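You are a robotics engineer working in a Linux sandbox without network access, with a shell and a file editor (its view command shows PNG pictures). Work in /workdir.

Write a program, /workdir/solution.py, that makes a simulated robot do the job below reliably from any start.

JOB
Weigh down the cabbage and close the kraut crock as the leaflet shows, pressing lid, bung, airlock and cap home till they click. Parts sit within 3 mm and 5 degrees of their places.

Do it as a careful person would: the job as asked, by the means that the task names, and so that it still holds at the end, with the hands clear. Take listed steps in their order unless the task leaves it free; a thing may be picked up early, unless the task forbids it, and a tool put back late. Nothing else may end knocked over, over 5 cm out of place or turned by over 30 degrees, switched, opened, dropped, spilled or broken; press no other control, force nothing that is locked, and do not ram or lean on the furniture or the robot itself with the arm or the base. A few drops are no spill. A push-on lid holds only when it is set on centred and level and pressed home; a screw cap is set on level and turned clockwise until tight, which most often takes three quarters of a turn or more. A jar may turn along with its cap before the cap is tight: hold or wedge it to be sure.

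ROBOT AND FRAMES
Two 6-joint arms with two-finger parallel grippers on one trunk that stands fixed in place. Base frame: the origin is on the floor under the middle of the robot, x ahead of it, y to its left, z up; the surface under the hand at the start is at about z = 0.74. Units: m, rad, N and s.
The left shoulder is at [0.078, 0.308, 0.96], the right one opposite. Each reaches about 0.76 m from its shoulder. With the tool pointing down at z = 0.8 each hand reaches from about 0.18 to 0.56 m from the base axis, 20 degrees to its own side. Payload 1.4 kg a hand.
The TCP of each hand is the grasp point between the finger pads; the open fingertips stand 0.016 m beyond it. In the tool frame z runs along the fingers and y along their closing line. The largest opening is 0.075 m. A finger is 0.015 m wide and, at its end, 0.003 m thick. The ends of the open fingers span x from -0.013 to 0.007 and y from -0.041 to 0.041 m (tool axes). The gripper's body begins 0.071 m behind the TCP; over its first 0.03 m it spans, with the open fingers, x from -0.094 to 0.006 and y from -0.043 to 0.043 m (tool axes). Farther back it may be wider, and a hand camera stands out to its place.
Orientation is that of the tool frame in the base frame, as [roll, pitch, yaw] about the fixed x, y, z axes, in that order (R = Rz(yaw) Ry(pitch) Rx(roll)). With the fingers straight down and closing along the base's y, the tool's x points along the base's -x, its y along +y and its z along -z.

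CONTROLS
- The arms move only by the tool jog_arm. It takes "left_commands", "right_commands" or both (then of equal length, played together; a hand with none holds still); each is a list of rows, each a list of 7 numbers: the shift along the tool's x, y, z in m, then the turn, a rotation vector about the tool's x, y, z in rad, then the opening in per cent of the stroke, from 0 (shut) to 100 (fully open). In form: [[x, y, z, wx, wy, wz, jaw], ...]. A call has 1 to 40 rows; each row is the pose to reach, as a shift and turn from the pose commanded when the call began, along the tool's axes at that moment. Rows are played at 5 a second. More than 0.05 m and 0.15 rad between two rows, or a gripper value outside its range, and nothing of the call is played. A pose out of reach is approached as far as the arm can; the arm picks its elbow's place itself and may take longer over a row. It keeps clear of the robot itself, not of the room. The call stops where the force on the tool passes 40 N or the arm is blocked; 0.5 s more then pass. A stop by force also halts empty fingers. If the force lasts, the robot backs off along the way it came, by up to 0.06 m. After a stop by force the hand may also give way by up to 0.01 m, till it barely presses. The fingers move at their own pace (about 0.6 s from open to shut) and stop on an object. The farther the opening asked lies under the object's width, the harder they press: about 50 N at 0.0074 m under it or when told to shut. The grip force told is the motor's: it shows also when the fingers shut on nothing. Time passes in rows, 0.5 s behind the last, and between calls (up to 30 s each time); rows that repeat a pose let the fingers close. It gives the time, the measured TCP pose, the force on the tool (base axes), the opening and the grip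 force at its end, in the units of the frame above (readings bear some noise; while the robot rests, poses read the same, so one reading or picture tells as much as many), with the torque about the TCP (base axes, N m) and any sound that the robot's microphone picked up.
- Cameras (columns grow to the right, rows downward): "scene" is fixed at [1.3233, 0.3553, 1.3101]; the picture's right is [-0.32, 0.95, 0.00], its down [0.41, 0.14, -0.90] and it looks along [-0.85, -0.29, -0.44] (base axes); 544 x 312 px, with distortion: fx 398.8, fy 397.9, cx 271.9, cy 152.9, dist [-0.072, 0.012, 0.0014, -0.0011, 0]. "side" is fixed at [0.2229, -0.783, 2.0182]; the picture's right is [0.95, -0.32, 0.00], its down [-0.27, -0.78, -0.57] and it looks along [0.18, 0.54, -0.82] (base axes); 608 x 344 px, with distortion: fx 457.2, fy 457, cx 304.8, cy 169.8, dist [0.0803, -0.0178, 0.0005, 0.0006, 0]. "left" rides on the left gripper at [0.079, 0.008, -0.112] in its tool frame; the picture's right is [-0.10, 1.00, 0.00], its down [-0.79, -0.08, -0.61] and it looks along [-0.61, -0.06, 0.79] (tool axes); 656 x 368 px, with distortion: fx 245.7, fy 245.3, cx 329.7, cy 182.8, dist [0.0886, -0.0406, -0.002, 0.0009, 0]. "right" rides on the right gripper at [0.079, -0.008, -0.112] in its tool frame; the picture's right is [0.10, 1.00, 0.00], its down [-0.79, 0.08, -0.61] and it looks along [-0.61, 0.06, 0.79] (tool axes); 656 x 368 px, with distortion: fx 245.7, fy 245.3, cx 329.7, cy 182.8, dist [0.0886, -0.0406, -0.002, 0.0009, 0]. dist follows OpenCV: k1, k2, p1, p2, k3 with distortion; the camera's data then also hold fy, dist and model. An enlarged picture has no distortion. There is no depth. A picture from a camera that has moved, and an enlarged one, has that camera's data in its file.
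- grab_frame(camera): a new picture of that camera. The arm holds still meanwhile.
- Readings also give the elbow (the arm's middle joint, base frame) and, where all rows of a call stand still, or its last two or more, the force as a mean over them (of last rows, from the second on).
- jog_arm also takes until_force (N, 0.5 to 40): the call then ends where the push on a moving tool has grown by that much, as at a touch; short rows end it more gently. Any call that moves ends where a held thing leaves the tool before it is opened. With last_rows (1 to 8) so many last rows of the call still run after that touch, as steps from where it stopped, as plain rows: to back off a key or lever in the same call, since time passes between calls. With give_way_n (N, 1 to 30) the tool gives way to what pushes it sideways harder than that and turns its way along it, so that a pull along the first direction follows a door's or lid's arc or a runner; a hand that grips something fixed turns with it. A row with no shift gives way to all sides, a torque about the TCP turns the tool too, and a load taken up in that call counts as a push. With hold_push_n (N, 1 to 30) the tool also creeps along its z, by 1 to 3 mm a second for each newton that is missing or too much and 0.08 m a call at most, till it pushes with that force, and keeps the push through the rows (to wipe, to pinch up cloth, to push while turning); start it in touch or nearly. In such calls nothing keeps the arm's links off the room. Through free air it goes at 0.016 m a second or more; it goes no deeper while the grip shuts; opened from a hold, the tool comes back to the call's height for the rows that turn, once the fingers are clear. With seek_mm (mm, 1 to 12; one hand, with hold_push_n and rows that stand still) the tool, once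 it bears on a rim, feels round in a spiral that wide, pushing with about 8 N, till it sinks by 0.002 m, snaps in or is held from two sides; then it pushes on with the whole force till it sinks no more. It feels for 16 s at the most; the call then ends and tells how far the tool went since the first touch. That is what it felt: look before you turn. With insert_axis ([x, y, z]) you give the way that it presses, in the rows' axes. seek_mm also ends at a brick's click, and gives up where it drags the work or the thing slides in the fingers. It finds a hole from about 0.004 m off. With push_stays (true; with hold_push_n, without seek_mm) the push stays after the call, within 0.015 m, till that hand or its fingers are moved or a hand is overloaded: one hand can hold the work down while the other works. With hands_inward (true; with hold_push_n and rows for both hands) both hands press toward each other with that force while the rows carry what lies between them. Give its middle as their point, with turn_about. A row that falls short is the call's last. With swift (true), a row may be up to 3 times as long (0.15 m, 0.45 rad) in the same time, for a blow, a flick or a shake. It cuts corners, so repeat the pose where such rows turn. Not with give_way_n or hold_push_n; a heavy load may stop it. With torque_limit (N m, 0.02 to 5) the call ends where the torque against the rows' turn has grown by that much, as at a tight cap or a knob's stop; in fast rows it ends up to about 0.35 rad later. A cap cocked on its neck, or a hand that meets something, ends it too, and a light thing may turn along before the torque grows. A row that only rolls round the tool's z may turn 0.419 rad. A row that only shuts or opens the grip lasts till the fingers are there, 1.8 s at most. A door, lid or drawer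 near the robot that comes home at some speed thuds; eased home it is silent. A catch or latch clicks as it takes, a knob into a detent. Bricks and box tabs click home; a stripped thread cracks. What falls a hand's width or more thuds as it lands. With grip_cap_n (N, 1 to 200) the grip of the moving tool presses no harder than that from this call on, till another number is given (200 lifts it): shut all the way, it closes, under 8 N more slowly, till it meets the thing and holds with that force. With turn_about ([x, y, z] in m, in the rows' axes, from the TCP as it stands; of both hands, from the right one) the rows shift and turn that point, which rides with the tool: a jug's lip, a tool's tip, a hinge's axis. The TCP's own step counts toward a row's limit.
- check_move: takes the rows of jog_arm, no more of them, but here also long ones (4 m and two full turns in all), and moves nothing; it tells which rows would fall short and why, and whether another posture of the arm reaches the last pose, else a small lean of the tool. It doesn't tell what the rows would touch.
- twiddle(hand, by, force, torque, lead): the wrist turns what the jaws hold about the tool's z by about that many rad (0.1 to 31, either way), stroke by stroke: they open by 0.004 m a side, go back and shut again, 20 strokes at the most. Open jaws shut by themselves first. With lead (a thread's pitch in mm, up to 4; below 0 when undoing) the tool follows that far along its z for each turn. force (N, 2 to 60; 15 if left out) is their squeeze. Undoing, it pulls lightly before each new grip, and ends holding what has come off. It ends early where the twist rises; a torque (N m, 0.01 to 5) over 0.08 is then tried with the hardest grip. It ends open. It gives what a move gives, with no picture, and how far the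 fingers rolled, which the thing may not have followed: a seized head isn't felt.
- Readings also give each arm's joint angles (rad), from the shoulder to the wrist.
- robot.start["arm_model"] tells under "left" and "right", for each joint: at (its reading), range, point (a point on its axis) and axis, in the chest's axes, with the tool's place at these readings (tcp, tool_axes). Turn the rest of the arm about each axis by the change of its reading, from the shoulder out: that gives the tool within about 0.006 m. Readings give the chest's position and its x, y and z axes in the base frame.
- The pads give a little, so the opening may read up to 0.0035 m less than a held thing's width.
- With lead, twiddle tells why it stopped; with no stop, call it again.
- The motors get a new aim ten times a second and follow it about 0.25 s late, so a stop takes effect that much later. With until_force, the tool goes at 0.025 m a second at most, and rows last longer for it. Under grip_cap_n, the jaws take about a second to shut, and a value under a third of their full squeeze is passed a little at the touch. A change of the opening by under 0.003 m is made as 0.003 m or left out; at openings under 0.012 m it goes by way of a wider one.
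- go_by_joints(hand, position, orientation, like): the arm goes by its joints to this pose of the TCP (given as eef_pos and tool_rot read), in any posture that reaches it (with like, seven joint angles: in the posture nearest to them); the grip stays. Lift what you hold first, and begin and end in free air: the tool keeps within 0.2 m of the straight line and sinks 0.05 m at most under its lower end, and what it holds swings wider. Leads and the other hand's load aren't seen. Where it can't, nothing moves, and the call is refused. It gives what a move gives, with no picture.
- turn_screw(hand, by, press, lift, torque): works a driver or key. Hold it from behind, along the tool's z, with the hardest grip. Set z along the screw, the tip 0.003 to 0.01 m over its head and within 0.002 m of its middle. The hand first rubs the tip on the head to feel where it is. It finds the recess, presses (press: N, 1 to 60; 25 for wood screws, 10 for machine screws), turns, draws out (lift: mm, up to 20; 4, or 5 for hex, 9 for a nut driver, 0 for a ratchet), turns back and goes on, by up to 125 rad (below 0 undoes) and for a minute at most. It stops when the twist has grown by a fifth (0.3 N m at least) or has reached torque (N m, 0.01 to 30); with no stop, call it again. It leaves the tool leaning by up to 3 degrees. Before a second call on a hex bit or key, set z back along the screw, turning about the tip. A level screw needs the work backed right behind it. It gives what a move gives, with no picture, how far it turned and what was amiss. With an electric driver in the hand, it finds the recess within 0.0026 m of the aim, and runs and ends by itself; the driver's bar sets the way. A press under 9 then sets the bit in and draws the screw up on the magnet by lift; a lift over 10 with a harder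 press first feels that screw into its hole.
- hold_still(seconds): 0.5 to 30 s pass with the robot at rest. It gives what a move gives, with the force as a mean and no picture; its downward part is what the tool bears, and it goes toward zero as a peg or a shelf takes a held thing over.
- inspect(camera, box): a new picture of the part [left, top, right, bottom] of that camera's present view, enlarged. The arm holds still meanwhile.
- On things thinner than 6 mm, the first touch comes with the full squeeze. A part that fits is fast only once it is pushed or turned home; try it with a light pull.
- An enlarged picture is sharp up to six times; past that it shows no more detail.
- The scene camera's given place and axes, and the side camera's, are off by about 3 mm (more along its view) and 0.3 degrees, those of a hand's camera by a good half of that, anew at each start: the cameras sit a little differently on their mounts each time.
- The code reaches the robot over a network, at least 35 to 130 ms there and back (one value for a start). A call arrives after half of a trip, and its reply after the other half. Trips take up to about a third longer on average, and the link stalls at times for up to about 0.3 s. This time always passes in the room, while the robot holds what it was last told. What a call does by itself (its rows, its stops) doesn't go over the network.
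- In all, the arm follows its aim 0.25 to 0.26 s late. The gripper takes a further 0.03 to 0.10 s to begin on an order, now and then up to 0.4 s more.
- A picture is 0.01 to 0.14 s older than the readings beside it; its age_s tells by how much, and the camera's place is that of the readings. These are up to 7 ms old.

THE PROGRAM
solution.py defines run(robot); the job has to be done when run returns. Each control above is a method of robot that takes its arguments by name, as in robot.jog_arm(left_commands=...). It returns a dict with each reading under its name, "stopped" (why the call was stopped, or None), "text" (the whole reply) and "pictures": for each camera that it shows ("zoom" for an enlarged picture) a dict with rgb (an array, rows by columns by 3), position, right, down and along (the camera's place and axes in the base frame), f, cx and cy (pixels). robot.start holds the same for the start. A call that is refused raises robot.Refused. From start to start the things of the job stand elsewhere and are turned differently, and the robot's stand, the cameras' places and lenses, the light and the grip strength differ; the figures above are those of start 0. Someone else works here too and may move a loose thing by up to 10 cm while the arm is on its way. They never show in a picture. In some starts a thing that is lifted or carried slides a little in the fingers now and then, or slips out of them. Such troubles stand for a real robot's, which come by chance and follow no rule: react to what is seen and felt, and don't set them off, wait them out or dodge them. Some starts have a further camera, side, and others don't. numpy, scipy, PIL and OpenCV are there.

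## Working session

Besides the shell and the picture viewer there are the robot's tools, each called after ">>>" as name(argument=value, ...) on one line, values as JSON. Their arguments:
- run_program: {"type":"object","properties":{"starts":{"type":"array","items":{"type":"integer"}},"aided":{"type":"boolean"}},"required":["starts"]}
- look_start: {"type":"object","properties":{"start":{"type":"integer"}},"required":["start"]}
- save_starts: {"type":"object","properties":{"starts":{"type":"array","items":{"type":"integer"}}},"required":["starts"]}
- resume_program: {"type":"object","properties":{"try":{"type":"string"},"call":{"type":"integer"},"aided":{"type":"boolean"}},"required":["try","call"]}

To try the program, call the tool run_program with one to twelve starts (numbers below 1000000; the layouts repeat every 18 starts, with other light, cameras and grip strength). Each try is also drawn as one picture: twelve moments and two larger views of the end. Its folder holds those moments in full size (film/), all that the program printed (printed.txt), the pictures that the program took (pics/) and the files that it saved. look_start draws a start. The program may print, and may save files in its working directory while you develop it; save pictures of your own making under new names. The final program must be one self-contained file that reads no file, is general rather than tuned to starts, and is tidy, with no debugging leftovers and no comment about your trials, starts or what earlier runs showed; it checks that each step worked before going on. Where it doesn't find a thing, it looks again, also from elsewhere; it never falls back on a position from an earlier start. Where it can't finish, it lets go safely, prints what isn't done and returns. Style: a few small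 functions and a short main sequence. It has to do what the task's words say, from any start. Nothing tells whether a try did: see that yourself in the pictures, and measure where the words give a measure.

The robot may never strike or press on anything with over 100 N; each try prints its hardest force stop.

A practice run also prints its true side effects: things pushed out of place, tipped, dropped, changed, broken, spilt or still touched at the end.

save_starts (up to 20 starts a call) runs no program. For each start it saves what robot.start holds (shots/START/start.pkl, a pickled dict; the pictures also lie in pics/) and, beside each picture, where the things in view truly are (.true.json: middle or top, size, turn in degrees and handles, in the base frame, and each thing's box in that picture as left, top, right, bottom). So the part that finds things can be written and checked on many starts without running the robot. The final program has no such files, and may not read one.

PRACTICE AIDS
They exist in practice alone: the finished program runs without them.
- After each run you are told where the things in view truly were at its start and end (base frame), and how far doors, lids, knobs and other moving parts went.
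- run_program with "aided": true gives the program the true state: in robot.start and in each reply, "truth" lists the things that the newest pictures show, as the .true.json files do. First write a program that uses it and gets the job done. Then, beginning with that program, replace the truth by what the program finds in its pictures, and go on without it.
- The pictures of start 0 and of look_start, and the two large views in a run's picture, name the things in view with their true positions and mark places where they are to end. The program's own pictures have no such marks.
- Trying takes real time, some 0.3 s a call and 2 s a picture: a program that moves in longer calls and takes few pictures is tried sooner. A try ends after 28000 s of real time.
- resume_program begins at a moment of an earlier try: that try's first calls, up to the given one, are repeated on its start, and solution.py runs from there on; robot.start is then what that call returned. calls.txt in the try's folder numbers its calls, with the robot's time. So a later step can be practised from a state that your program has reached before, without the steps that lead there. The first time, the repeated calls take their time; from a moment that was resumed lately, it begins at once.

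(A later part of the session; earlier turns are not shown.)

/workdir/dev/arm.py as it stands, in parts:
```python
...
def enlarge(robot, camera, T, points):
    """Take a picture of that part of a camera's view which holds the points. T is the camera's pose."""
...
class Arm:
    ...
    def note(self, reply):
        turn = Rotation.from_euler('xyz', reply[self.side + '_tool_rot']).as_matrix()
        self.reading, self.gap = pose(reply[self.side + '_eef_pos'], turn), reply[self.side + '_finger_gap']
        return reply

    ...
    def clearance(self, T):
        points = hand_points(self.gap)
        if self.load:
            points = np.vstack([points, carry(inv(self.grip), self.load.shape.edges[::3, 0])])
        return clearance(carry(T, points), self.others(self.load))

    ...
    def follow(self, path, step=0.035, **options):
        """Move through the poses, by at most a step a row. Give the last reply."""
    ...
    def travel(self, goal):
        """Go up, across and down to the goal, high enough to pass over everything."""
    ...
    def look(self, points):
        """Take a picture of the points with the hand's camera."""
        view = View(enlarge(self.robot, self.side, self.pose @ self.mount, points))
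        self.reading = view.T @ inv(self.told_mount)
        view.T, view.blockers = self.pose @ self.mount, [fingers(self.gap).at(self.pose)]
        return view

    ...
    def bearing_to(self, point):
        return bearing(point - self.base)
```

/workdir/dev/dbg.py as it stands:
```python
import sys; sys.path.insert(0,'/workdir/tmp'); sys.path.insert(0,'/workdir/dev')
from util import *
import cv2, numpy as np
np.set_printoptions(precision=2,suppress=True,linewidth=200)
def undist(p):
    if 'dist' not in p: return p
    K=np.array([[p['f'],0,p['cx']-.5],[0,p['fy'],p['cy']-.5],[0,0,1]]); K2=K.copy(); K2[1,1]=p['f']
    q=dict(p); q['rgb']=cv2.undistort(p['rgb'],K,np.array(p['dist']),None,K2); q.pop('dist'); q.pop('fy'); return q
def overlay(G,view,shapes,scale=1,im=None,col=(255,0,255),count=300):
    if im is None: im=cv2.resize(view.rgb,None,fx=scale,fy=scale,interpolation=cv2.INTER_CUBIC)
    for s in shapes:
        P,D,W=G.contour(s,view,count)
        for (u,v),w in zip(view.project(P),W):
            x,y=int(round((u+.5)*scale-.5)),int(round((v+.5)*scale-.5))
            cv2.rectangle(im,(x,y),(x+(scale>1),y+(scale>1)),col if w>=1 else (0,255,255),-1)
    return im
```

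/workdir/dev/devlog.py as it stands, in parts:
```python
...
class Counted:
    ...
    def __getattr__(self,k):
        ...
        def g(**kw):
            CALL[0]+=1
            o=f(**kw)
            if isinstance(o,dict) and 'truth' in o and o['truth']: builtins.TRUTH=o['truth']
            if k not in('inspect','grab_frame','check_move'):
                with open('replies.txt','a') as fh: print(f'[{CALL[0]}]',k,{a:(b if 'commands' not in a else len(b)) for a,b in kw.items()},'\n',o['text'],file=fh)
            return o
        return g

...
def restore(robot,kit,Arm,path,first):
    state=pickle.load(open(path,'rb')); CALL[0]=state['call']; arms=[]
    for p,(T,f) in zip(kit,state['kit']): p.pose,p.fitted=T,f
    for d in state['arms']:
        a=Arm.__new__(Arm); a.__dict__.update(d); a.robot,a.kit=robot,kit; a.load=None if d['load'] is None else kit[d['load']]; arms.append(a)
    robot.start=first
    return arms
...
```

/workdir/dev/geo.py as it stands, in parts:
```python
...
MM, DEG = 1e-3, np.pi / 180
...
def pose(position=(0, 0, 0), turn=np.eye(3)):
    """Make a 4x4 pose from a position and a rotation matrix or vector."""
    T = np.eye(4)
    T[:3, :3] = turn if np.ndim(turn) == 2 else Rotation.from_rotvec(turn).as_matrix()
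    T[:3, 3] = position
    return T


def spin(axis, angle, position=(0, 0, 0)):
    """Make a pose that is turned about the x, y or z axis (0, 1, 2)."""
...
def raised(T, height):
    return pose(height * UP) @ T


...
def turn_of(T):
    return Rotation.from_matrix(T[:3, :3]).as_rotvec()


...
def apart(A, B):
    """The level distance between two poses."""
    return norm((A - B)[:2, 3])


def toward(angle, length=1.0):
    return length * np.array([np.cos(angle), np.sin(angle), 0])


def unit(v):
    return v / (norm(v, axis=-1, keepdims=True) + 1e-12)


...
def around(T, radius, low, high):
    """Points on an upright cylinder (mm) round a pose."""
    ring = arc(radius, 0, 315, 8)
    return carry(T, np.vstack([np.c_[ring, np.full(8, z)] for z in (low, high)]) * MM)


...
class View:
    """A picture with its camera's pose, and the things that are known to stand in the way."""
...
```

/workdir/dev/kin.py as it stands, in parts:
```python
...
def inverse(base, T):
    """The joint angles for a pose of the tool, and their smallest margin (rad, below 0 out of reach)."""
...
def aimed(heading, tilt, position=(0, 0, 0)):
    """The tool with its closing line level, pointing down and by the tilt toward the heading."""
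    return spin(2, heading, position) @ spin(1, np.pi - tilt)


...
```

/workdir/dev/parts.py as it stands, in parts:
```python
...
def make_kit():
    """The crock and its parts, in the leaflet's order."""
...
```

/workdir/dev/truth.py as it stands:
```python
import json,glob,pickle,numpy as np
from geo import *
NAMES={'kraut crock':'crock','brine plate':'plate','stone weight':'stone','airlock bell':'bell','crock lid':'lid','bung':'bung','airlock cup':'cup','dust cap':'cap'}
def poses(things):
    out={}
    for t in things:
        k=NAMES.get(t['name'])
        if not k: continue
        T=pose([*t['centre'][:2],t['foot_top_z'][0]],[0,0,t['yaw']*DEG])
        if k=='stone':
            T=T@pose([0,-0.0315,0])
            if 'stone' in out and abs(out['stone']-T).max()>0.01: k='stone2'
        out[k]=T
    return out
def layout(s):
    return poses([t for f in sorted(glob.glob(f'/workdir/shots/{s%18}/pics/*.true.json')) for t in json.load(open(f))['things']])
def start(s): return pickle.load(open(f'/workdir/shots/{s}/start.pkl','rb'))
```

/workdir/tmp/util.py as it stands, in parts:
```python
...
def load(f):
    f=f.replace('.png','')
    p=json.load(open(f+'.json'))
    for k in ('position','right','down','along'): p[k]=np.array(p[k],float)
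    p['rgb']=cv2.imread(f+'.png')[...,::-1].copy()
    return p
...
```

>>> run_program(starts=[1])

```text
start 1: the program ran to its end; ended at 266 s after 144 calls; force stops 0; side effects: kraut lid is still touched; picture: runs/011_start1/film.png
truly, at the start (base frame, m): kraut crock middle [0.521, -0.032, 0.82], turned -1.0 degrees; brine plate middle [0.632, 0.206, 0.762], turned -88.0 degrees; stone weight middle [0.474, 0.287, 0.761], turned 2.0 degrees; stone weight middle [0.477, 0.177, 0.761], turned 2.0 degrees; airlock bell middle [0.544, -0.333, 0.767], turned -122.0 degrees; crock lid middle [0.67, -0.275, 0.762], turned -90.0 degrees; bung middle [0.54, -0.21, 0.758], turned -90.0 degrees; airlock cup middle [0.53, -0.28, 0.783], turned -90.0 degrees; dust cap middle [0.585, -0.405, 0.752], turned -90.0 degrees; airlock parts tray middle [0.605, -0.305, 0.751], turned -90.0 degrees; crock weights tray middle [0.56, 0.244, 0.747], turned -88.0 degrees
truly, at the end (base frame, m): kraut crock middle [0.521, -0.032, 0.82], turned -1.0 degrees; brine plate middle [0.522, -0.032, 0.863], turned -126.0 degrees; stone weight middle [0.52, -0.063, 0.875], turned 178.0 degrees; stone weight middle [0.526, -0.003, 0.866], turned -2.0 degrees; airlock bell middle [0.544, -0.333, 0.767], turned -122.0 degrees; crock lid middle [0.522, -0.032, 0.924], turned -61.0 degrees; bung middle [0.54, -0.21, 0.758], turned -90.0 degrees; airlock cup middle [0.53, -0.28, 0.783], turned -90.0 degrees; dust cap middle [0.585, -0.405, 0.752], turned -90.0 degrees; crock weights tray middle [0.56, 0.244, 0.747], turned -88.0 degrees; airlock parts tray middle [0.605, -0.305, 0.751], turned -90.0 degrees; kraut crock leaflet middle [0.907, 0.037, 0.873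], turned -84.0 degrees
stop
```

```bash
cd /workdir; cat runs/011_start1/log.txt | cut -c1-200
```

```text
[3] fingers left [-1.8 -1.2  2. ] 0.482
[4] fingers right [2.4 0.4 1.3] 0.454
[19] errors [ 0.13 -0.01  0.32  2.84  0.7   0.47] [13.22  2.1  -3.13] 7 1.4
[34] errors [-0.03  0.17  0.13  0.26  0.1   1.43] [ 0.94 -2.52 -0.16] 7 1.7
[35] label 359 23.6
[43] survey [629.67 206.15 743.25] [478.97 147.54 741.37] [475.84 258.38 741.8 ] [ 667.68 -274.85  742.07] [ 536.7  -211.12  743.25] [ 529.42 -281.64  742.64] [ 541.5  -333.92  743.59] [ 583.45 -405.1
[43] checkpoint surveyed
[43] plan plate left 45.0 0.016 5.3 [521.4  -32.07 842.  ]
[46] sight plate [ 2.85  1.41 -0.66] [ 0.26  0.11 -0.55] 0.808 0.083
[48] sight plate [ 0.06 -0.46  0.86] [ 0.27 -0.03 -0.65] 0.767 0.066
[52] grip plate 14.8 37.7 [ 0.27  0.44 -0.95]
[54] sight plate [ 0.8  -0.02 -0.26] [0.35 0.33 0.84] 0.575 0.202
[54] checkpoint holding plate
[56]  stack left [0.6  0.64 1.07] [-0.08 -0.08 -0.01] 0.746
[56]  held [-0.1   0.44 -0.14] [-0.21 -0.18  0.32] 0.647 miss [-1.    1.49  0.64] [-0.13 -0.07  0.47]
[58]  stack left [-0.47 -0.03  0.06] [-0.08 -0.07 -0.01] 0.760
[58]  held [-0.63 -0.01 -0.34] [0.   0.12 0.31] 0.649 miss [ 0.86 -0.42 -1.09] [-0.18 -0.07  0.55]
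[60]  stack left [0.34 0.01 0.35] [-0.12 -0.12 -0.01] 0.748
[60]  held [ 0.01  0.37 -0.13] [-0.02  0.06  0.01] 0.637 miss [ 1.37 -0.67 -0.4 ] [ 0.2  -0.13 -0.06]
[62]  stack left [-0.08 -0.16  0.08] [-0.09 -0.1  -0.01] 0.757
[62]  held [-0.36  0.32 -0.32] [-0.01  0.11  0.13] 0.627 miss [-0.96  0.95 -1.23] [0.35 0.05 0.13]
[64]  stack left [0.05 0.25 0.14] [-0.14 -0.11 -0.01] 0.751
[64]  held [-0.42  0.15 -0.19] [-0.02  0.05 -0.09] 0.653 miss [-0.12 -0.67 -0.26] [-0.11 -0.05  0.23]
[64] checkpoint aligned plate
[65] lower stopped in row 15 (left hand): the force on the tool changed by as much as was asked; the commanded pose now lies on the row's line, as far along as the tool got [  0.52  -1.79 -60.99] 72.0
[65] seat [  0.78  -2.65 104.84]
[69] placed [  1.07  -1.04 104.84] [  0.28  -0.26 -34.39] 0.853
[69] checkpoint fitted plate
[69] plan stone left 35.0 0.012 4.4 [521.84 -31.36 847.69]
[71] sight stone [2.16 0.86 0.22] [-0.73  0.25  0.28] 0.636 0.141
[73] sight stone [-1.89 -0.49  0.6 ] [-0.51  0.27 -0.1 ] 0.631 0.113
[77] grip stone 11.3 45.8 [ 0.95 -0.12 -0.63]
[79] sight stone [ 1.15 -1.27  0.  ] [-0.58  0.1   0.21] 0.608 0.112
[79] checkpoint holding stone
[81]  stack left [0.59 0.29 0.49] [ 0.02 -0.05  0.  ] 0.747
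[81]  held [ 0.18 -0.23  0.23] [-0.76 -0.34  0.26] 0.576 miss [-2.77  0.78  2.25] [-0.39 -0.2  -0.11]
[83]  stack left [-0.08  0.57 -0.77] [ 0.1  0.  -0. ] 0.742
[83]  held [ 0.78 -0.35 -0.73] [-0.07 -1.1   0.54] 0.584 miss [ 4.39 -2.16  1.89] [-0.39 -1.52  0.89]
[85]  stack left [0.11 0.01 0.52] [ 0.1  -0.07 -0.01] 0.754
[85]  held [ 0.02 -0.21 -0.03] [-0.03 -0.07 -0.02] 0.589 miss [-0.33  0.04 -2.28] [-0.02  0.06  0.46]
[85] checkpoint aligned stone
[86] lower stopped in row 15 (left hand): the force on the tool changed by as much as was asked; the commanded pose now lies on the row's line, as far along as the tool got [  6.03  -3.66 -57.36] 68.0
[86] seat [  6.88  -4.15 107.07]
[90] placed [  5.94  -3.63 107.16] [-1.57  0.1  -0.76] 0.773
[90] checkpoint fitted stone
[90] plan stone left 0.000 0.012 5.8 [301.58   6.44 741.92]
[92] sight stone [-1.1  -1.05 -0.37] [-0.63  0.3  -0.06] 0.738 0.131
[94] sight stone [ 0.36  0.25 -0.08] [-0.56  0.44  0.26] 0.722 0.123
[97] grip stone 11.6 46.5 [-0.49 -0.62  0.19]
[99] sight stone [-0.39 -1.58  0.33] [-1.37  0.8  -0.3 ] 0.765 0.123
[99] checkpoint holding stone
[101] lower None [ -0.7   -1.12 -18.13] 20.0 [-1.3, -0.4, 1.0]
[103] plan stone right 30.0 0.012 3.7 [522.45 -30.49 847.92]
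[106] sight stone [0.51 0.71 0.26] [0.34 0.73 1.1 ] 0.626 0.040
[108] sight stone [ 0.72 -0.18  0.38] [ 0.61  0.61 -0.02] 0.577 0.036
[112] grip stone 11.3 40.5 [ 0.92  1.15 -0.5 ]
[114] sight stone [-0.73  1.95  1.33] [1.78 0.86 0.13] 0.609 0.028
[114] checkpoint holding stone
[116]  stack right [-0.79 -2.55 -0.11] [ 0.04 -0.03  0.02] 0.719
[116]  held [-0.21 -0.07  0.18] [ 0.08  0.44 -0.05] 0.644 miss [-1.68  2.67 -1.06] [0.38 1.   0.24]
[118]  stack right [ 0.3  -0.29 -0.03] [ 0.09 -0.    0.03] 0.711
[118]  held [0.31 0.35 0.19] [-0.06 -0.25 -0.07] 0.632 miss [-0.57  0.45  0.51] [-0.05  0.1  -0.2 ]
[120]  stack right [ 0.35 -0.58 -0.16] [0.07 0.03 0.04] 0.712
[120]  held [0.28 0.28 0.23] [-0.01 -0.15 -0.08] 0.628 miss [-0.43  0.48  0.33] [-0.06 -0.09 -0.3 ]
[120] checkpoint aligned stone
[121] lower stopped in row 11 (right hand): the force on the tool changed by as much as was asked; the commanded pose now lies on the row's line, as far along as the tool got [  0.77   0.49 -40.7 ] 68
[121] seat [  0.65   1.17 125.81]
[125] placed [ -1.55  -1.87 126.29] [ -1.1   -5.29 179.36] 0.456
[125] checkpoint fitted stone
[125] plan lid right 45.0 0.042 5.7 [522.31 -33.92 891.61]
[127] sight lid [ 1.29 -1.31  1.82] [-0.38  0.08  0.3 ] 0.815 0.017
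[129] sight lid [ 0.1  -2.75  0.48] [-0.4   0.08  0.14] 0.845 0.016
[132] grip lid 40.6 44.2 [-0.07 -0.52 -1.05]
[134] sight lid [-2.03  0.    1.98] [-0.62 -0.49  0.37] 0.573 0.023
[134] checkpoint holding lid
[136]  stack right [ 0.09 -0.62 -0.2 ] [-0.03 -0.02 -0.01] 0.865
[136]  held [ 0.21 -0.19  0.31] [ 0.07 -0.01  0.1 ] 0.556 miss [-0.41 -1.41 -1.72] [-0.35  0.06  0.14]
[138]  stack right [-0.21  0.61 -0.06] [-0.02 -0.01  0.04] 0.812
[138]  held [0.44 0.07 0.36] [ 0.09 -0.04  0.06] 0.554 miss [ 0.59 -0.67 -0.4 ] [-0.26 -0.08  0.25]
[140]  stack right [-0.7   1.29  0.57] [-0.02  0.01 -0.01] 0.845
[140]  held [0.29 0.03 0.28] [0.01 0.02 0.  ] 0.557 miss [-0.03 -0.82 -1.83] [-0.04 -0.07  0.18]
[142]  stack right [-0.41  0.13 -0.29] [-0.04 -0.02  0.01] 0.778
[142]  held [-0.1  -0.19  0.23] [0.04 0.02 0.19] 0.540 miss [ 1.44 -0.01  2.82] [ 0.09 -0.16  0.31]
[144]  stack right [-0.08  0.27 -0.03] [-0.04 -0.02  0.03] 0.790
[144]  held [-0.05 -0.17  0.58] [ 0.08  0.   -0.08] 0.559 miss [ 0.04 -0.22  0.39] [ 0.27  0.19 -0.32]
[144] checkpoint aligned lid
```

View /workdir/runs/011_start1/film.png

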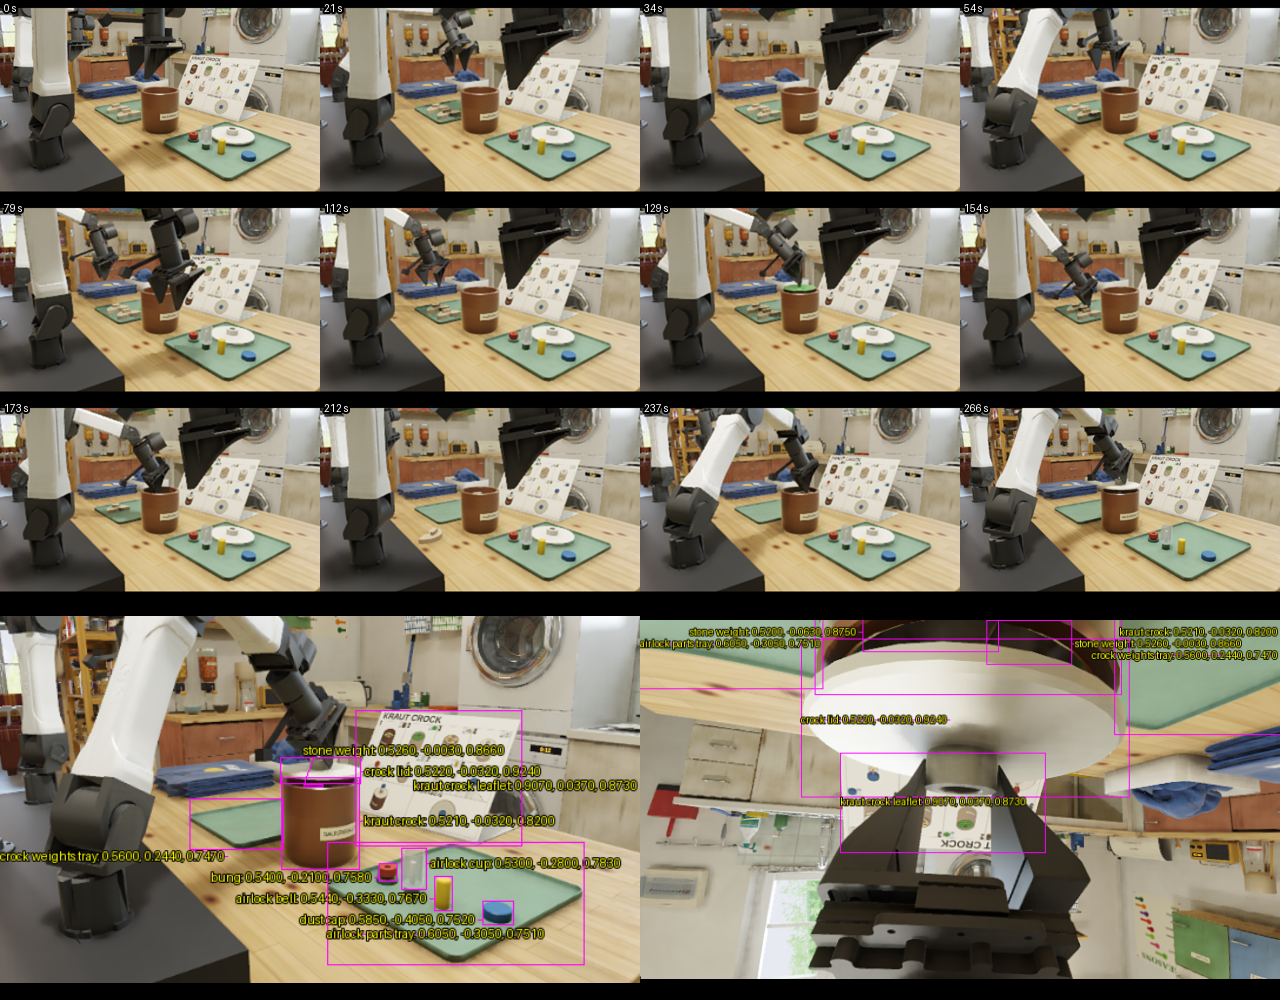

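```bash
cd /workdir; grep -A22 '^\[86\]' runs/011_start1/replies.txt | cut -c1-330; grep -A22 '^\[87\]' runs/011_start1/replies.txt | cut -c1-300 | head -12; sed -n '84,90p' runs/011_start1/calls.txt
python3 - <<'E'
s=open('/workdir/dev/devlog.py').read()
s=s.replace("""            return o
""","""                with open('moves.pkl','ab') as fh: pickle.dump((CALL[0],k,kw,{a:b for a,b in o.items() if a not in('pictures','truth')}),fh)
            return o
""")
open('/workdir/dev/devlog.py','w').write(s)
E
cat > solution.py <<'E'
import sys; sys.path.insert(0,'/workdir/dev')
from devlog import *
from job import *
def run(robot):
    robot=Counted(robot); kit=make_kit(); rng=np.random.default_rng(1)
    for side in ('left','right'):
        arm=Arm(robot,side,kit)
        home=arm.pose
        for r,z,t in((0.57,0.99,45),(0.45,0.9,10)):
            h=arm.bearing_to(np.array([0.55,0,0]))*(1 if z>0.95 else 0)
            T0=aimed(h,t*DEG,[*(arm.base+toward(h,r))[:2],z])
            arm.travel(T0)
            for i in range(24):
                d=rng.normal(size=3); d=unit(d)*rng.choice([1,2,4,10,20])*MM
                T=pose(d)@(arm.pose if apart(arm.pose,T0)<0.02 and abs(arm.pose[2,3]-z)<0.02 else T0)
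                arm.follow([T],step=0.01)
        arm.travel(home)
E
```

```text
[86] jog_arm {'left_commands': 15, 'until_force': 6} 
 t: 171.5
left_eef_pos: [0.5205, -0.0099, 0.8979]
left_tool_rot: [-3.107, 0.668, -3.138]
left_contact_force: [-1.4, 0.2, -0.4]
left_moment: [-0.04, -0.07, 0.03]
left_finger_gap: 0.0113
left_finger_force: 46.0
left_joint angles: [0.66, 0.78, 0.0, 1.15, 0.635, 1.932, 0.545]
left_elbow: [0.2221, 0.174, 1.1481]
right_eef_pos: [0.2732, -0.4767, 1.0322]
right_tool_rot: [-3.138, 0.187, 2.466]
right_contact_force: [0.4, -0.8, 0.3]
right_moment: [-0.01, 0.04, 0.05]
right_finger_gap: 0.0751
right_finger_force: 0.0
right_joint angles: [-0.689, 0.033, 0.0, 1.567, 1.354, 1.571, -0.014]
right_elbow: [0.082, -0.318, 1.224]
left joints allow a turn about the tool's z of: [2.618, -1.396]
chest position: [-0.0, 0.0, 0.9599]
chest axes: [[1.0, 0.0, 0.0], [0.0, 1.0, 0.0], [0.0, 0.0, 1.0]]
stopped in row 15 (left hand): the force on the tool changed by as much as was asked; the commanded pose now lies on the row's line, as far along as the tool got
[87] jog_arm {'left_commands': 2} 
[87] jog_arm {'left_commands': 2} 
 t: 172.7
left_eef_pos: [0.5207, -0.0096, 0.8972]
left_tool_rot: [-3.107, 0.667, -3.138]
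left_contact_force: [0.2, -0.1, 0.0]
left_mean force: [0.25, -0.13, 0.09]
left_moment: [-0.02, -0.05, 0.0]
left_finger_gap: 0.0194
left_finger_force: 0.0
left_joint angles: [0.66, 0.78, 0.0, 1.152, 0.634, 1.932, 0.543]
left_elbow: [0.2221, 0.174, 1.1481]
right_eef_pos: [0.2732, -0.4767, 1.0322]
84 167.4 s jog_arm
85 167.4 s inspect
86 171.5 s jog_arm
87 172.7 s jog_arm
88 174.4 s jog_arm
89 177.2 s jog_arm
90 177.3 s inspect
```

>>> run_program(starts=[1,22])

```text
start 1: the program ran to its end; ended at 128 s after 102 calls; force stops 0; side effects: none; picture: runs/012_start1/film.png
truly, at the start (base frame, m): kraut crock middle [0.521, -0.032, 0.82], turned -1.0 degrees; brine plate middle [0.632, 0.206, 0.762], turned -88.0 degrees; stone weight middle [0.474, 0.287, 0.761], turned 2.0 degrees; stone weight middle [0.477, 0.177, 0.761], turned 2.0 degrees; airlock bell middle [0.544, -0.333, 0.767], turned -122.0 degrees; crock lid middle [0.67, -0.275, 0.762], turned -90.0 degrees; bung middle [0.54, -0.21, 0.758], turned -90.0 degrees; airlock cup middle [0.53, -0.28, 0.783], turned -90.0 degrees; dust cap middle [0.585, -0.405, 0.752], turned -90.0 degrees; airlock parts tray middle [0.605, -0.305, 0.751], turned -90.0 degrees; crock weights tray middle [0.56, 0.244, 0.747], turned -88.0 degrees
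truly, at the end (base frame, m): kraut crock middle [0.521, -0.032, 0.82], turned -1.0 degrees; brine plate middle [0.632, 0.206, 0.762], turned -88.0 degrees; stone weight middle [0.474, 0.287, 0.761], turned 2.0 degrees; stone weight middle [0.477, 0.177, 0.761], turned 2.0 degrees; airlock bell middle [0.544, -0.333, 0.767], turned -122.0 degrees; crock lid middle [0.67, -0.275, 0.762], turned -90.0 degrees; bung middle [0.54, -0.21, 0.758], turned -90.0 degrees; airlock cup middle [0.53, -0.28, 0.783], turned -90.0 degrees; dust cap middle [0.585, -0.405, 0.752], turned -90.0 degrees; airlock parts tray middle [0.605, -0.305, 0.751], turned -90.0 degrees; crock weights tray middle [0.56, 0.244, 0.747], turned -88.0 degrees

start 22: the program ran to its end; ended at 137 s after 102 calls; force stops 0; side effects: none; picture: runs/012_start22/film.png
truly, at the start (base frame, m): kraut crock middle [0.56, -0.014, 0.82], turned 51.0 degrees; brine plate middle [0.646, 0.232, 0.762], turned -93.0 degrees; stone weight middle [0.496, 0.327, 0.761], turned -3.0 degrees; stone weight middle [0.489, 0.218, 0.761], turned -3.0 degrees; airlock bell middle [0.535, -0.344, 0.767], turned -88.0 degrees; crock lid middle [0.663, -0.265, 0.762], turned -88.0 degrees; bung middle [0.531, -0.205, 0.758], turned -88.0 degrees; airlock cup middle [0.523, -0.275, 0.783], turned -88.0 degrees; dust cap middle [0.582, -0.398, 0.752], turned -88.0 degrees; crock weights tray middle [0.578, 0.277, 0.747], turned -93.0 degrees
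truly, at the end (base frame, m): kraut crock middle [0.56, -0.014, 0.82], turned 51.0 degrees; brine plate middle [0.646, 0.232, 0.762], turned -93.0 degrees; stone weight middle [0.496, 0.327, 0.761], turned -3.0 degrees; stone weight middle [0.489, 0.218, 0.761], turned -3.0 degrees; airlock bell middle [0.535, -0.344, 0.767], turned -88.0 degrees; crock lid middle [0.663, -0.265, 0.762], turned -88.0 degrees; bung middle [0.531, -0.205, 0.758], turned -88.0 degrees; airlock cup middle [0.523, -0.275, 0.783], turned -88.0 degrees; dust cap middle [0.582, -0.398, 0.752], turned -88.0 degrees; crock weights tray middle [0.578, 0.277, 0.747], turned -93.0 degrees
```

```bash
cd /workdir; cat > tmp/w1.py <<'E'
import sys; sys.path.insert(0,'/workdir/dev')
from dbg import *
from kin import *
from truth import *
def rd(o,h): return pose(o[h+'_eef_pos'],Rotation.from_euler('xyz',o[h+'_tool_rot']).as_matrix())
def moves(d):
    L=[]
    with open(d+'/moves.pkl','rb') as f:
        while True:
            try: L.append(pickle.load(f))
            except EOFError: return L
if __name__=='__main__':
  d=sys.argv[1]; L=moves(d); S=start(int(d.split('start')[1])%18)
  for h,sy in(('left',1),('right',-1))[:int(sys.argv[2])]:
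    base=np.array([.06,.3*sy,.96]); first=next(o for n,k,kw,o in L if h+'_commands' not in kw) if h=='right' else S
    cmd=rd(first,h); M=cmd; qc=q=inverse(base,cmd)[0]
    for n,k,kw,o in L:
        if h+'_commands' not in kw: continue
        r=kw[h+'_commands'][-1]; cmd=cmd@pose(r[:3],r[3:6]); M2=rd(o,h)
        q2,qc2=inverse(base,M2)[0],inverse(base,cmd)[0]
        f=lambda v:' '.join(f'{x:6.1f}' for x in v)
        print(n,'dcmd',f((qc2-qc)*1e3),'| off',f((q2-qc2)*1e3),'| err',f((M2-M@pose(r[:3],r[3:6]))[:3,3]*1e3))
        q,qc,M=q2,qc2,M2
E
python3 tmp/w1.py runs/012_start1 1 | head -38
```

```text
1 dcmd -935.9  549.1 -516.3 -820.3    8.0 -384.9 | off   -0.4    2.7   -0.3   -2.0   -0.9    2.7 | err    0.5   -0.3   -1.1
2 dcmd   38.6   -9.3  -12.3   22.0   27.3   27.3 | off    1.9    9.6   -8.7   -0.6   -2.8    0.8 | err    2.0    0.7   -0.8
3 dcmd  -10.4   45.4  -16.9  -29.0   -3.2   -6.8 | off   -2.5    3.5   -6.2    6.4   -4.6    0.8 | err   -3.0   -1.0    1.4
4 dcmd   32.5   54.3 -123.2   69.7   23.0   23.0 | off   -5.3   -0.3   -0.1   -3.3  -11.9   -5.0 | err    0.3   -1.0    1.0
5 dcmd  -62.7  -45.1   84.4  -36.9  -40.2  -43.8 | off    1.0   -2.8    5.5    2.5    6.0    2.6 | err   -1.6    2.2   -1.4
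6 dcmd    1.3  -10.1   16.4   -6.4    0.9    1.0 | off   -0.7   -3.9    9.6   -2.4    4.8    1.4 | err   -0.2   -0.9   -0.3
7 dcmd   -6.3  -13.5   22.3   -8.8   -4.4   -4.5 | off    0.7   -4.8   11.0   -3.1    5.7    2.3 | err    0.2    0.6   -0.0
8 dcmd   11.8  -25.6   18.0    7.7    8.3    8.4 | off   -3.3   -7.0   15.4   -6.2   -0.6   -4.0 | err   -1.0   -1.2   -0.1
9 dcmd  -24.9  -76.7  140.1  -63.5  -17.5  -17.6 | off   -1.0   -3.4    7.6   -0.1    1.9    0.4 | err    0.7    0.9    0.0
10 dcmd   22.2   86.9 -157.8   63.5    4.8   13.5 | off    1.3    0.9   -7.0    4.7   -2.1    0.1 | err    2.6    0.7    2.8
11 dcmd   14.9  -30.6   38.1   -7.4   10.6   10.5 | off    0.4    4.8   -3.4    5.2   -2.2   -1.9 | err   -0.8   -0.2   -3.6
12 dcmd   -0.2    3.7    1.0   -4.8   -0.2   -0.2 | off    3.2    1.8   -3.0    3.9    1.3    1.5 | err    0.7    1.0    1.7
13 dcmd   -1.5    2.3   -1.9   -0.5   -1.1   -1.0 | off    2.4    0.7   -1.2    3.1    0.7    0.9 | err   -0.4   -0.2   -0.0
14 dcmd  -18.4   22.3  -32.3   10.0  -13.1  -13.0 | off    0.8   -8.3   11.6   -6.7    1.7    1.8 | err   -1.0   -0.6    1.3
15 dcmd   -4.3    9.9  -28.3   18.5   -3.1   -3.1 | off    2.3   -5.2   10.5   -9.7    4.2    4.3 | err    1.1   -0.0   -0.8
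16 dcmd    4.9    8.2   -3.1   -5.1    3.5    3.4 | off    0.8   -4.1    5.6   -1.9    1.0    1.2 | err   -0.8   -0.0    0.2
17 dcmd   13.8  -64.6  162.8  -98.3    9.8    9.7 | off   -0.4   -6.1   13.8   -2.1   -2.7   -2.5 | err   -1.6    0.7   -2.2
18 dcmd    6.0   24.0   -6.8  -17.2    4.3    4.2 | off   -0.2   -9.9   19.1   -6.7   -2.6   -2.3 | err   -0.1    0.1    0.7
19 dcmd    1.1   -0.8    8.9   -8.1    0.8    0.8 | off   -1.2   -8.8   16.0   -6.6   -3.3   -3.1 | err    0.3   -0.7    0.6
20 dcmd   -6.7  -38.9   77.5  -38.7   -4.8   -4.7 | off    1.4   -2.0   11.7   -5.1    2.1    2.3 | err    0.9    0.5   -2.3
21 dcmd  -24.2  106.3 -281.6  174.9  -15.7  -17.2 | off   -3.0   -4.0   12.4  -12.4   -1.1    0.8 | err    0.3   -2.6    2.0
22 dcmd    2.2   16.2  -18.6    2.4    1.5    1.5 | off   -2.9   -6.0   15.4  -12.4   -2.4   -0.6 | err   -0.4    0.5   -0.0
23 dcmd    7.3   -6.9   17.2  -10.3    5.2    5.1 | off   -3.5   -0.0    1.5   -2.4   -4.2   -2.4 | err    0.4   -0.4    0.7
24 dcmd   -2.3   -8.9   17.3   -8.4   -1.6   -1.6 | off   -2.2    5.2   -1.2    2.0   -1.9   -0.2 | err    0.0    0.5   -2.5
25 dcmd   -2.6    4.9   -3.5   -1.4   -1.8   -1.8 | off   -1.9    2.5   -3.4   -0.1   -0.2    1.5 | err    0.6   -0.4    2.7
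26 dcmd  559.7   40.6  110.3  466.1    7.2    6.5 | off    2.5   -9.0   25.5  -16.5   -1.3    5.0 | err   -3.0    2.6   -2.6
27 dcmd    1.1    3.5   -4.0    0.5    0.2    1.1 | off    1.9   -6.7   16.9  -14.1   -1.6    3.1 | err    1.5   -0.3    1.2
28 dcmd    1.9    3.9  -13.0    9.1    0.3    1.8 | off    1.3  -10.7   23.3  -17.6   -1.7    2.6 | err   -0.5   -0.3    0.1
29 dcmd   -2.2   14.2  -13.4   -0.7   -0.4   -2.2 | off    2.6   -8.0   15.4  -12.4   -1.4    3.8 | err    0.6    0.6    0.8
30 dcmd   -0.5  -20.1   34.2  -14.1   -0.1   -0.5 | off    1.8   -4.1   12.9   -4.8   -1.4    4.1 | err   -1.5   -0.4   -1.1
31 dcmd    9.3  -78.8  165.3  -86.4    1.6    9.2 | off    2.4   -2.1   10.2   -6.1   -1.9    1.7 | err    0.7    0.1   -0.3
32 dcmd    6.3   75.2 -241.6  162.9    3.4    9.7 | off   -0.0    2.8   -8.4    4.1   -6.5   -4.2 | err    2.0   -0.5    2.6
33 dcmd  -19.8    4.1   75.9  -76.6    0.7  -15.9 | off    3.1   -1.7    6.0   -2.2    0.6    4.4 | err   -1.8    0.5   -1.7
34 dcmd   -4.2   -1.6    1.1    0.4   -0.7   -4.1 | off    2.2   -1.0    0.8   -2.7    1.8    5.4 | err    1.4   -0.6    1.0
35 dcmd    2.1   -1.1    1.8   -0.6    0.4    2.1 | off    1.0    0.1   -3.2   -1.7    1.6    4.2 | err    0.7   -0.6    0.6
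36 dcmd    1.5   -4.9   14.5   -9.6    0.3    1.5 | off    0.6    3.7   -3.5    4.0    1.2    1.9 | err   -1.5   -0.2   -1.5
37 dcmd    5.8    6.6   -0.5   -6.0    1.0    5.8 | off    0.5   -3.7    6.3   -0.5   -0.2   -0.2 | err   -1.0    0.1    0.7
38 dcmd    3.9    2.4   -1.3   -1.1    0.7    3.9 | off    0.7   -5.8    9.2   -3.2   -0.1    0.0 | err    0.1    0.1    0.2
```

```bash
cd /workdir; cat > solution.py <<'E'
import sys; sys.path.insert(0,'/workdir/dev')
from devlog import *
from job import *
def run(robot):
    robot=Counted(robot); kit=make_kit(); rng=np.random.default_rng(1)
    arm=Arm(robot,'left',kit); cmd=[arm.reading]; jog=arm.jog
    def j(shifts,**o):
        cmd[0]=cmd[0]@shifts[-1]; return jog(shifts,**o)
    arm.jog=j
    h=arm.bearing_to(np.array([0.55,0,0])); F=spin(2,h)[:3,:3]
    arm.travel(aimed(h,40*DEG,[*(arm.base+toward(h,0.55))[:2],1.0]))
    def off(): return (F.T@(arm.reading-cmd[0])[:3,3]/MM).round(1)
    def go(d,n,still=0,**o):
        D=inv(cmd[0])@pose(F@d*MM)@cmd[0]
        arm.jog([pose(D[:3,3]*min(k/n,1)) for k in range(1,n+1+still)],**o)
    for d,n in(((10,0,0),1),((-10,0,0),1),((0,10,0),1),((0,-10,0),1),((0,0,10),1),((0,0,-10),1),((10,0,0),8),((-10,0,0),8),((0,0,30),8),((0,0,-30),8),((2,0,0),1),((2,0,0),1),((-2,0,0),1),((-2,0,0),1)):
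        go(np.array(d),n); out=[off()]
        go(np.zeros(3),1); out.append(off())
        go(np.zeros(3),5); out.append(off())
        arm.note(robot.hold_still(seconds=2)); out.append(off())
        print(d,n,*out)
E
```

```text
(no output)
```

>>> run_program(starts=[1])

```text
start 1: the program ran to its end; ended at 92 s after 57 calls; force stops 0; side effects: none; picture: runs/013_start1/film.png
truly, at the start (base frame, m): kraut crock middle [0.521, -0.032, 0.82], turned -1.0 degrees; brine plate middle [0.632, 0.206, 0.762], turned -88.0 degrees; stone weight middle [0.474, 0.287, 0.761], turned 2.0 degrees; stone weight middle [0.477, 0.177, 0.761], turned 2.0 degrees; airlock bell middle [0.544, -0.333, 0.767], turned -122.0 degrees; crock lid middle [0.67, -0.275, 0.762], turned -90.0 degrees; bung middle [0.54, -0.21, 0.758], turned -90.0 degrees; airlock cup middle [0.53, -0.28, 0.783], turned -90.0 degrees; dust cap middle [0.585, -0.405, 0.752], turned -90.0 degrees; airlock parts tray middle [0.605, -0.305, 0.751], turned -90.0 degrees; crock weights tray middle [0.56, 0.244, 0.747], turned -88.0 degrees
truly, at the end (base frame, m): kraut crock middle [0.521, -0.032, 0.82], turned -1.0 degrees; brine plate middle [0.632, 0.206, 0.762], turned -88.0 degrees; stone weight middle [0.474, 0.287, 0.761], turned 2.0 degrees; stone weight middle [0.477, 0.177, 0.761], turned 2.0 degrees; airlock bell middle [0.544, -0.333, 0.767], turned -122.0 degrees; crock lid middle [0.67, -0.275, 0.762], turned -90.0 degrees; bung middle [0.54, -0.21, 0.758], turned -90.0 degrees; airlock cup middle [0.53, -0.28, 0.783], turned -90.0 degrees; dust cap middle [0.585, -0.405, 0.752], turned -90.0 degrees; crock weights tray middle [0.56, 0.244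, 0.747], turned -88.0 degrees; kraut crock leaflet middle [0.907, 0.037, 0.873], turned -84.0 degrees; airlock parts tray middle [0.605, -0.305, 0.751], turned -90.0 degrees
(10, 0, 0) 1 [ 1.8  1.2 -0.5] [ 1.8  1.5 -0.2] [ 1.8  1.5 -0.2] [ 1.8  1.5 -0.2]
(-10, 0, 0) 1 [ 0.1  1.4 -2.1] [-0.   1.5 -2.3] [-0.   1.5 -2.3] [-0.   1.5 -2.3]
(0, 10, 0) 1 [-0.8 -0.8 -1.1] [-0.8 -0.6 -1. ] [-0.8 -0.6 -1. ] [-0.8 -0.6 -1. ]
(0, -10, 0) 1 [-0.7  1.1 -2.1] [-0.7  1.1 -2.1] [-0.7  1.1 -2.1] [-0.7  1.1 -2.1]
(0, 0, 10) 1 [-1.4 -0.1  0.1] [-1.4 -0.1  0.2] [-1.4 -0.1  0.2] [-1.4 -0.1  0.2]
(0, 0, -10) 1 [-1.3  0.2 -1.4] [-1.2  0.2 -1.2] [-1.2  0.2 -1.2] [-1.2  0.2 -1.2]
(10, 0, 0) 8 [-0.4 -0.   1.3] [-0.4 -0.   1.4] [-0.4 -0.   1.4] [-0.4  0.   1.4]
(-10, 0, 0) 8 [-0.3 -0.3 -2.7] [-0.8 -0.3 -2.4] [-0.8 -0.3 -2.4] [-0.8 -0.3 -2.4]
(0, 0, 30) 8 [ 0.2  0.3 -0.9] [ 0.3  0.2 -0.1] [ 0.3  0.2 -0.1] [ 0.3  0.2 -0.1]
(0, 0, -30) 8 [-0.7  0.5 -1.5] [-0.7  0.5 -1.6] [-0.7  0.5 -1.6] [-0.7  0.5 -1.6]
(2, 0, 0) 1 [1.5 0.9 0.2] [1.5 0.9 0.5] [1.5 0.9 0.5] [1.5 0.9 0.5]
(2, 0, 0) 1 [1.  0.7 0.1] [1.4 0.6 0.2] [1.4 0.6 0.2] [1.4 0.6 0.2]
(-2, 0, 0) 1 [ 1.3  0.6 -1.9] [ 1.3  0.6 -2. ] [ 1.3  0.6 -2. ] [ 1.3  0.6 -2. ]
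(-2, 0, 0) 1 [ 0.9  0.4 -2.9] [ 0.6  0.6 -3.3] [ 0.6  0.6 -3.3] [ 0.6  0.6 -3.3]
```

```bash
cd /workdir; cat > solution.py <<'E'
import sys; sys.path.insert(0,'/workdir/dev')
from devlog import *
from job import *
import truth
def run(robot):
    robot=Counted(robot); kit=make_kit(); rng=np.random.default_rng(1)
    arms=restore(robot,kit,Arm,'/workdir/runs/011_start1/cp_79.pkl',truth.start(1)); arm=arms[0]
    T0=raised(kit[0].pose,0.175)@arm.grip
    h=arm.bearing_to(T0[:3,3]); F=spin(2,h)[:3,:3]
    T0=pose(-0.03*F[:,0])@T0
    arm.travel(raised(T0,0.06))
    for name,step,opt in(('fast',0.02,{}),('slow',0.002,{}),('mid',0.005,{})):
      for i in range(4):
        arm.follow([pose(F@np.r_[rng.normal(size=2)*3,60]*MM)@T0])
        arm.follow([raised(T0,0.06)]); out=[(F.T@(arm.pose-raised(T0,0.06))[:3,3]/MM).round(1)]
        for z in(40,20,10,5,2,0):
            G=raised(T0,z*MM); arm.follow([G],step=step,**opt); out.append((F.T@(arm.pose-G)[:3,3]/MM).round(1))
        print(name,*[' '.join(f'{x:4.1f}' for x in o)+' |' for o in out])
E
```

```text
(no output)
```

>>> resume_program(try="011_start1", call=79)

```text
start 1: the program ran to its end; ended at 291 s after 97 calls; force stops 0; side effects: kraut weight is still touched; picture: runs/014_start1/film.png
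truly, at the start (base frame, m): kraut crock middle [0.521, -0.032, 0.82], turned -1.0 degrees; brine plate middle [0.632, 0.206, 0.762], turned -88.0 degrees; stone weight middle [0.474, 0.287, 0.761], turned 2.0 degrees; stone weight middle [0.477, 0.177, 0.761], turned 2.0 degrees; airlock bell middle [0.544, -0.333, 0.767], turned -122.0 degrees; crock lid middle [0.67, -0.275, 0.762], turned -90.0 degrees; bung middle [0.54, -0.21, 0.758], turned -90.0 degrees; airlock cup middle [0.53, -0.28, 0.783], turned -90.0 degrees; dust cap middle [0.585, -0.405, 0.752], turned -90.0 degrees; airlock parts tray middle [0.605, -0.305, 0.751], turned -90.0 degrees; crock weights tray middle [0.56, 0.244, 0.747], turned -88.0 degrees
truly, at the end (base frame, m): kraut crock middle [0.521, -0.032, 0.82], turned -1.0 degrees; brine plate middle [0.522, -0.033, 0.863], turned -126.0 degrees; stone weight middle [0.474, 0.287, 0.761], turned 2.0 degrees; stone weight middle [0.494, 0.015, 0.933], turned -1.0 degrees; airlock bell middle [0.544, -0.333, 0.767], turned -122.0 degrees; crock lid middle [0.67, -0.275, 0.762], turned -90.0 degrees; bung middle [0.54, -0.21, 0.758], turned -90.0 degrees; airlock cup middle [0.53, -0.28, 0.783], turned -90.0 degrees; dust cap middle [0.585, -0.405, 0.752], turned -90.0 degrees; crock weights tray middle [0.56, 0.244, 0.747], turned -88.0 degrees; airlock parts tray middle [0.605, -0.305, 0.751], turned -90.0 degrees; kraut crock leaflet middle [0.907, 0.037, 0.873], turned -84.0 degrees
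fast -0.6  0.6 -3.6 | -0.8 -0.7  0.8 |  1.7  0.9  0.0 |  0.9  0.7  0.2 |  0.3 -0.9 -1.2 | -0.7  1.0  0.7 |  0.1 -0.1  1.2 |
fast  0.4  0.4 -1.0 | -0.6  1.2 -2.0 | -0.7 -0.9 -0.1 |  0.7  1.5  1.4 |  0.7  0.0 -0.0 | -0.0 -0.7 -1.0 |  0.4 -0.3  0.7 |
fast  0.8 -0.5  0.5 | -0.3 -0.1 -1.9 |  1.7  0.2  0.2 | -1.3 -0.2  0.6 |  1.2 -0.0  0.4 |  0.2 -1.0 -0.4 |  0.4 -0.6  1.3 |
fast -0.2 -0.0 -0.3 |  0.5  0.5 -0.3 |  0.3 -0.2 -1.6 | -0.3  0.1  1.6 | -0.2  0.9  0.4 |  0.2  0.2 -0.5 |  0.6 -0.2  1.3 |
slow  1.2 -0.2 -0.2 | -0.1  0.3 -2.5 |  0.2  0.2  2.2 | -0.0  0.7 -0.5 |  0.3  0.3 -1.7 |  0.8 -0.4  2.3 | -1.5  0.6 -1.9 |
slow -0.3  0.0  0.3 |  0.1 -0.6 -2.1 |  1.3 -0.5  0.8 |  0.1  0.1 -0.4 | -0.6 -0.1 -0.5 |  0.8  0.1  1.8 |  0.5 -0.1  0.5 |
slow -0.5 -0.7 -0.2 |  1.1 -1.2 -2.5 | -1.4  0.6 -0.8 |  0.2  0.5  1.9 |  0.9 -0.9 -1.1 |  0.0 -0.7  0.0 | -0.3  0.3 -0.4 |
slow  0.4 -0.8  0.9 | -0.5  1.8  0.5 |  0.6  0.3 -0.1 |  0.8  0.6  0.9 | -0.7  0.1 -0.4 | -0.2 -1.1  1.0 |  1.3  0.3 -0.1 |
mid -0.3 -1.3 -1.0 |  0.1  0.8 -0.8 |  0.9 -1.1  0.1 | -0.7  0.5 -0.8 |  0.7  0.1  0.3 |  0.6 -1.0  0.3 |  0.3 -0.1 -0.5 |
mid  1.1  1.1  1.3 | -0.8  0.5 -3.8 |  1.4  0.1  0.3 |  0.6  0.3 -0.0 | -0.1  0.4  0.1 | -1.1 -0.9  0.7 |  0.5  0.0  2.0 |
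mid  0.3 -0.0  0.4 | -1.6 -0.6 -3.2 | -0.6 -0.5  1.4 |  0.7  0.3  0.1 | -0.0  0.3  0.5 |  0.9 -0.3  0.5 | -0.7  0.5 -1.8 |
mid  0.5  0.4  1.0 | -0.2  0.1 -0.5 |  0.3  0.2 -1.0 |  0.6  0.2 -0.5 | -0.1  0.3 -0.3 |  1.5  0.4  2.1 |  0.3 -0.2  0.2 |
```

```bash
cd /workdir; cat > solution.py <<'E'
import sys; sys.path.insert(0,'/workdir/dev')
from devlog import *
from job import *
import truth
def run(robot):
    robot=Counted(robot); kit=make_kit(); rng=np.random.default_rng(1)
    arms=restore(robot,kit,Arm,'/workdir/runs/011_start1/cp_85.pkl',truth.start(1)); arm=arms[0]
    T0=arm.pose
    for i,d in enumerate((10,10,10,5,5,5,3,3,3,3,3,3,3,3,3)):
        D=inv(arm.pose)@raised(arm.pose,-d*MM)
        r=arm.jog([pose(D[:3,3]/2),D,D,D])
        print(d,(arm.pose-T0)[:3,3]/MM,turn_of(arm.pose@inv(T0))/DEG,r['left_mean force'],round(arm.clearance(arm.pose)/MM,1))
    T=View(robot.start['pictures']['side']).T
    enlarge(robot,'side',T,around(kit[0].pose,90,100,200))
    arm.look(around(kit[0].pose,80,100,170))
E
```

```text
(no output)
```

>>> resume_program(try="011_start1", call=85)

```text
start 1: the program ran to its end; ended at 189 s after 17 calls; force stops 0; side effects: kraut weight is still touched; picture: runs/015_start1/film.png
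truly, at the start (base frame, m): kraut crock middle [0.521, -0.032, 0.82], turned -1.0 degrees; brine plate middle [0.632, 0.206, 0.762], turned -88.0 degrees; stone weight middle [0.474, 0.287, 0.761], turned 2.0 degrees; stone weight middle [0.477, 0.177, 0.761], turned 2.0 degrees; airlock bell middle [0.544, -0.333, 0.767], turned -122.0 degrees; crock lid middle [0.67, -0.275, 0.762], turned -90.0 degrees; bung middle [0.54, -0.21, 0.758], turned -90.0 degrees; airlock cup middle [0.53, -0.28, 0.783], turned -90.0 degrees; dust cap middle [0.585, -0.405, 0.752], turned -90.0 degrees; airlock parts tray middle [0.605, -0.305, 0.751], turned -90.0 degrees; crock weights tray middle [0.56, 0.244, 0.747], turned -88.0 degrees
truly, at the end (base frame, m): kraut crock middle [0.521, -0.032, 0.82], turned -1.0 degrees; brine plate middle [0.523, -0.034, 0.863], turned -125.0 degrees; stone weight middle [0.474, 0.287, 0.761], turned 2.0 degrees; stone weight middle [0.528, -0.004, 0.866], turned -2.0 degrees; airlock bell middle [0.544, -0.333, 0.767], turned -122.0 degrees; crock lid middle [0.67, -0.275, 0.762], turned -90.0 degrees; bung middle [0.54, -0.21, 0.758], turned -90.0 degrees; airlock cup middle [0.53, -0.28, 0.783], turned -90.0 degrees; dust cap middle [0.585, -0.405, 0.752], turned -90.0 degrees; crock weights tray middle [0.56, 0.244, 0.747], turned -88.0 degrees; airlock parts tray middle [0.605, -0.305, 0.751], turned -90.0 degrees; kraut crock leaflet middle [0.907, 0.037, 0.873], turned -84.0 degrees
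10 [-0.2  1.1 -8.9] [0.2 0.2 0.1] [2.03, -1.73, -1.6] 3.6
10 [  2.1   0.5 -17.5] [-0.   0.   0.2] [0.25, -0.52, -1.82] 3.1
10 [  3.5  -0.6 -28.7] [0.1 0.  0.3] [-0.11, 0.17, -1.82] 1.7
5 [  3.5  -0.5 -33.3] [0.1 0.1 0.2] [0.09, -0.51, -1.45] 1.8
5 [  3.1   0.3 -39.6] [0.2 0.2 0.2] [1.79, -1.55, -2.08] 2.1
5 [  3.6   0.1 -44.6] [0.1 0.1 0.2] [1.1, -1.38, -1.83] 1.6
3 [  3.5  -1.  -45.9] [0.  0.1 0. ] [-0.22, 0.54, -1.69] 1.9
3 [  4.5  -1.  -49.4] [0. 0. 0.] [0.02, 0.17, -1.9] 0.8
3 [  4.9  -1.2 -53.3] [0.1 0.1 0.1] [-1.65, 1.59, -2.2] 0.4
3 [  5.5  -2.  -55.2] [-0.1 -0.2  0.1] [0.31, -0.07, -1.33] -0.5
3 [  7.5  -3.4 -56.2] [-0.5 -0.7  0.1] [0.93, -1.15, 1.01] -2.8
3 [  8.   -3.9 -57.1] [-0.6 -0.9  0.1] [-0.27, -0.4, 1.23] -3.5
3 [  8.4  -3.8 -58.4] [-0.5 -1.   0.2] [-2.22, 0.7, 6.2] -4.3
3 [  8.3  -4.1 -59.2] [-0.5 -1.   0.2] [-4.76, 2.59, 7.06] -5.1
3 [  8.4  -3.4 -60.2] [-0.7 -1.3  0.2] [-2.4, 0.07, 13.48] -6.3
```

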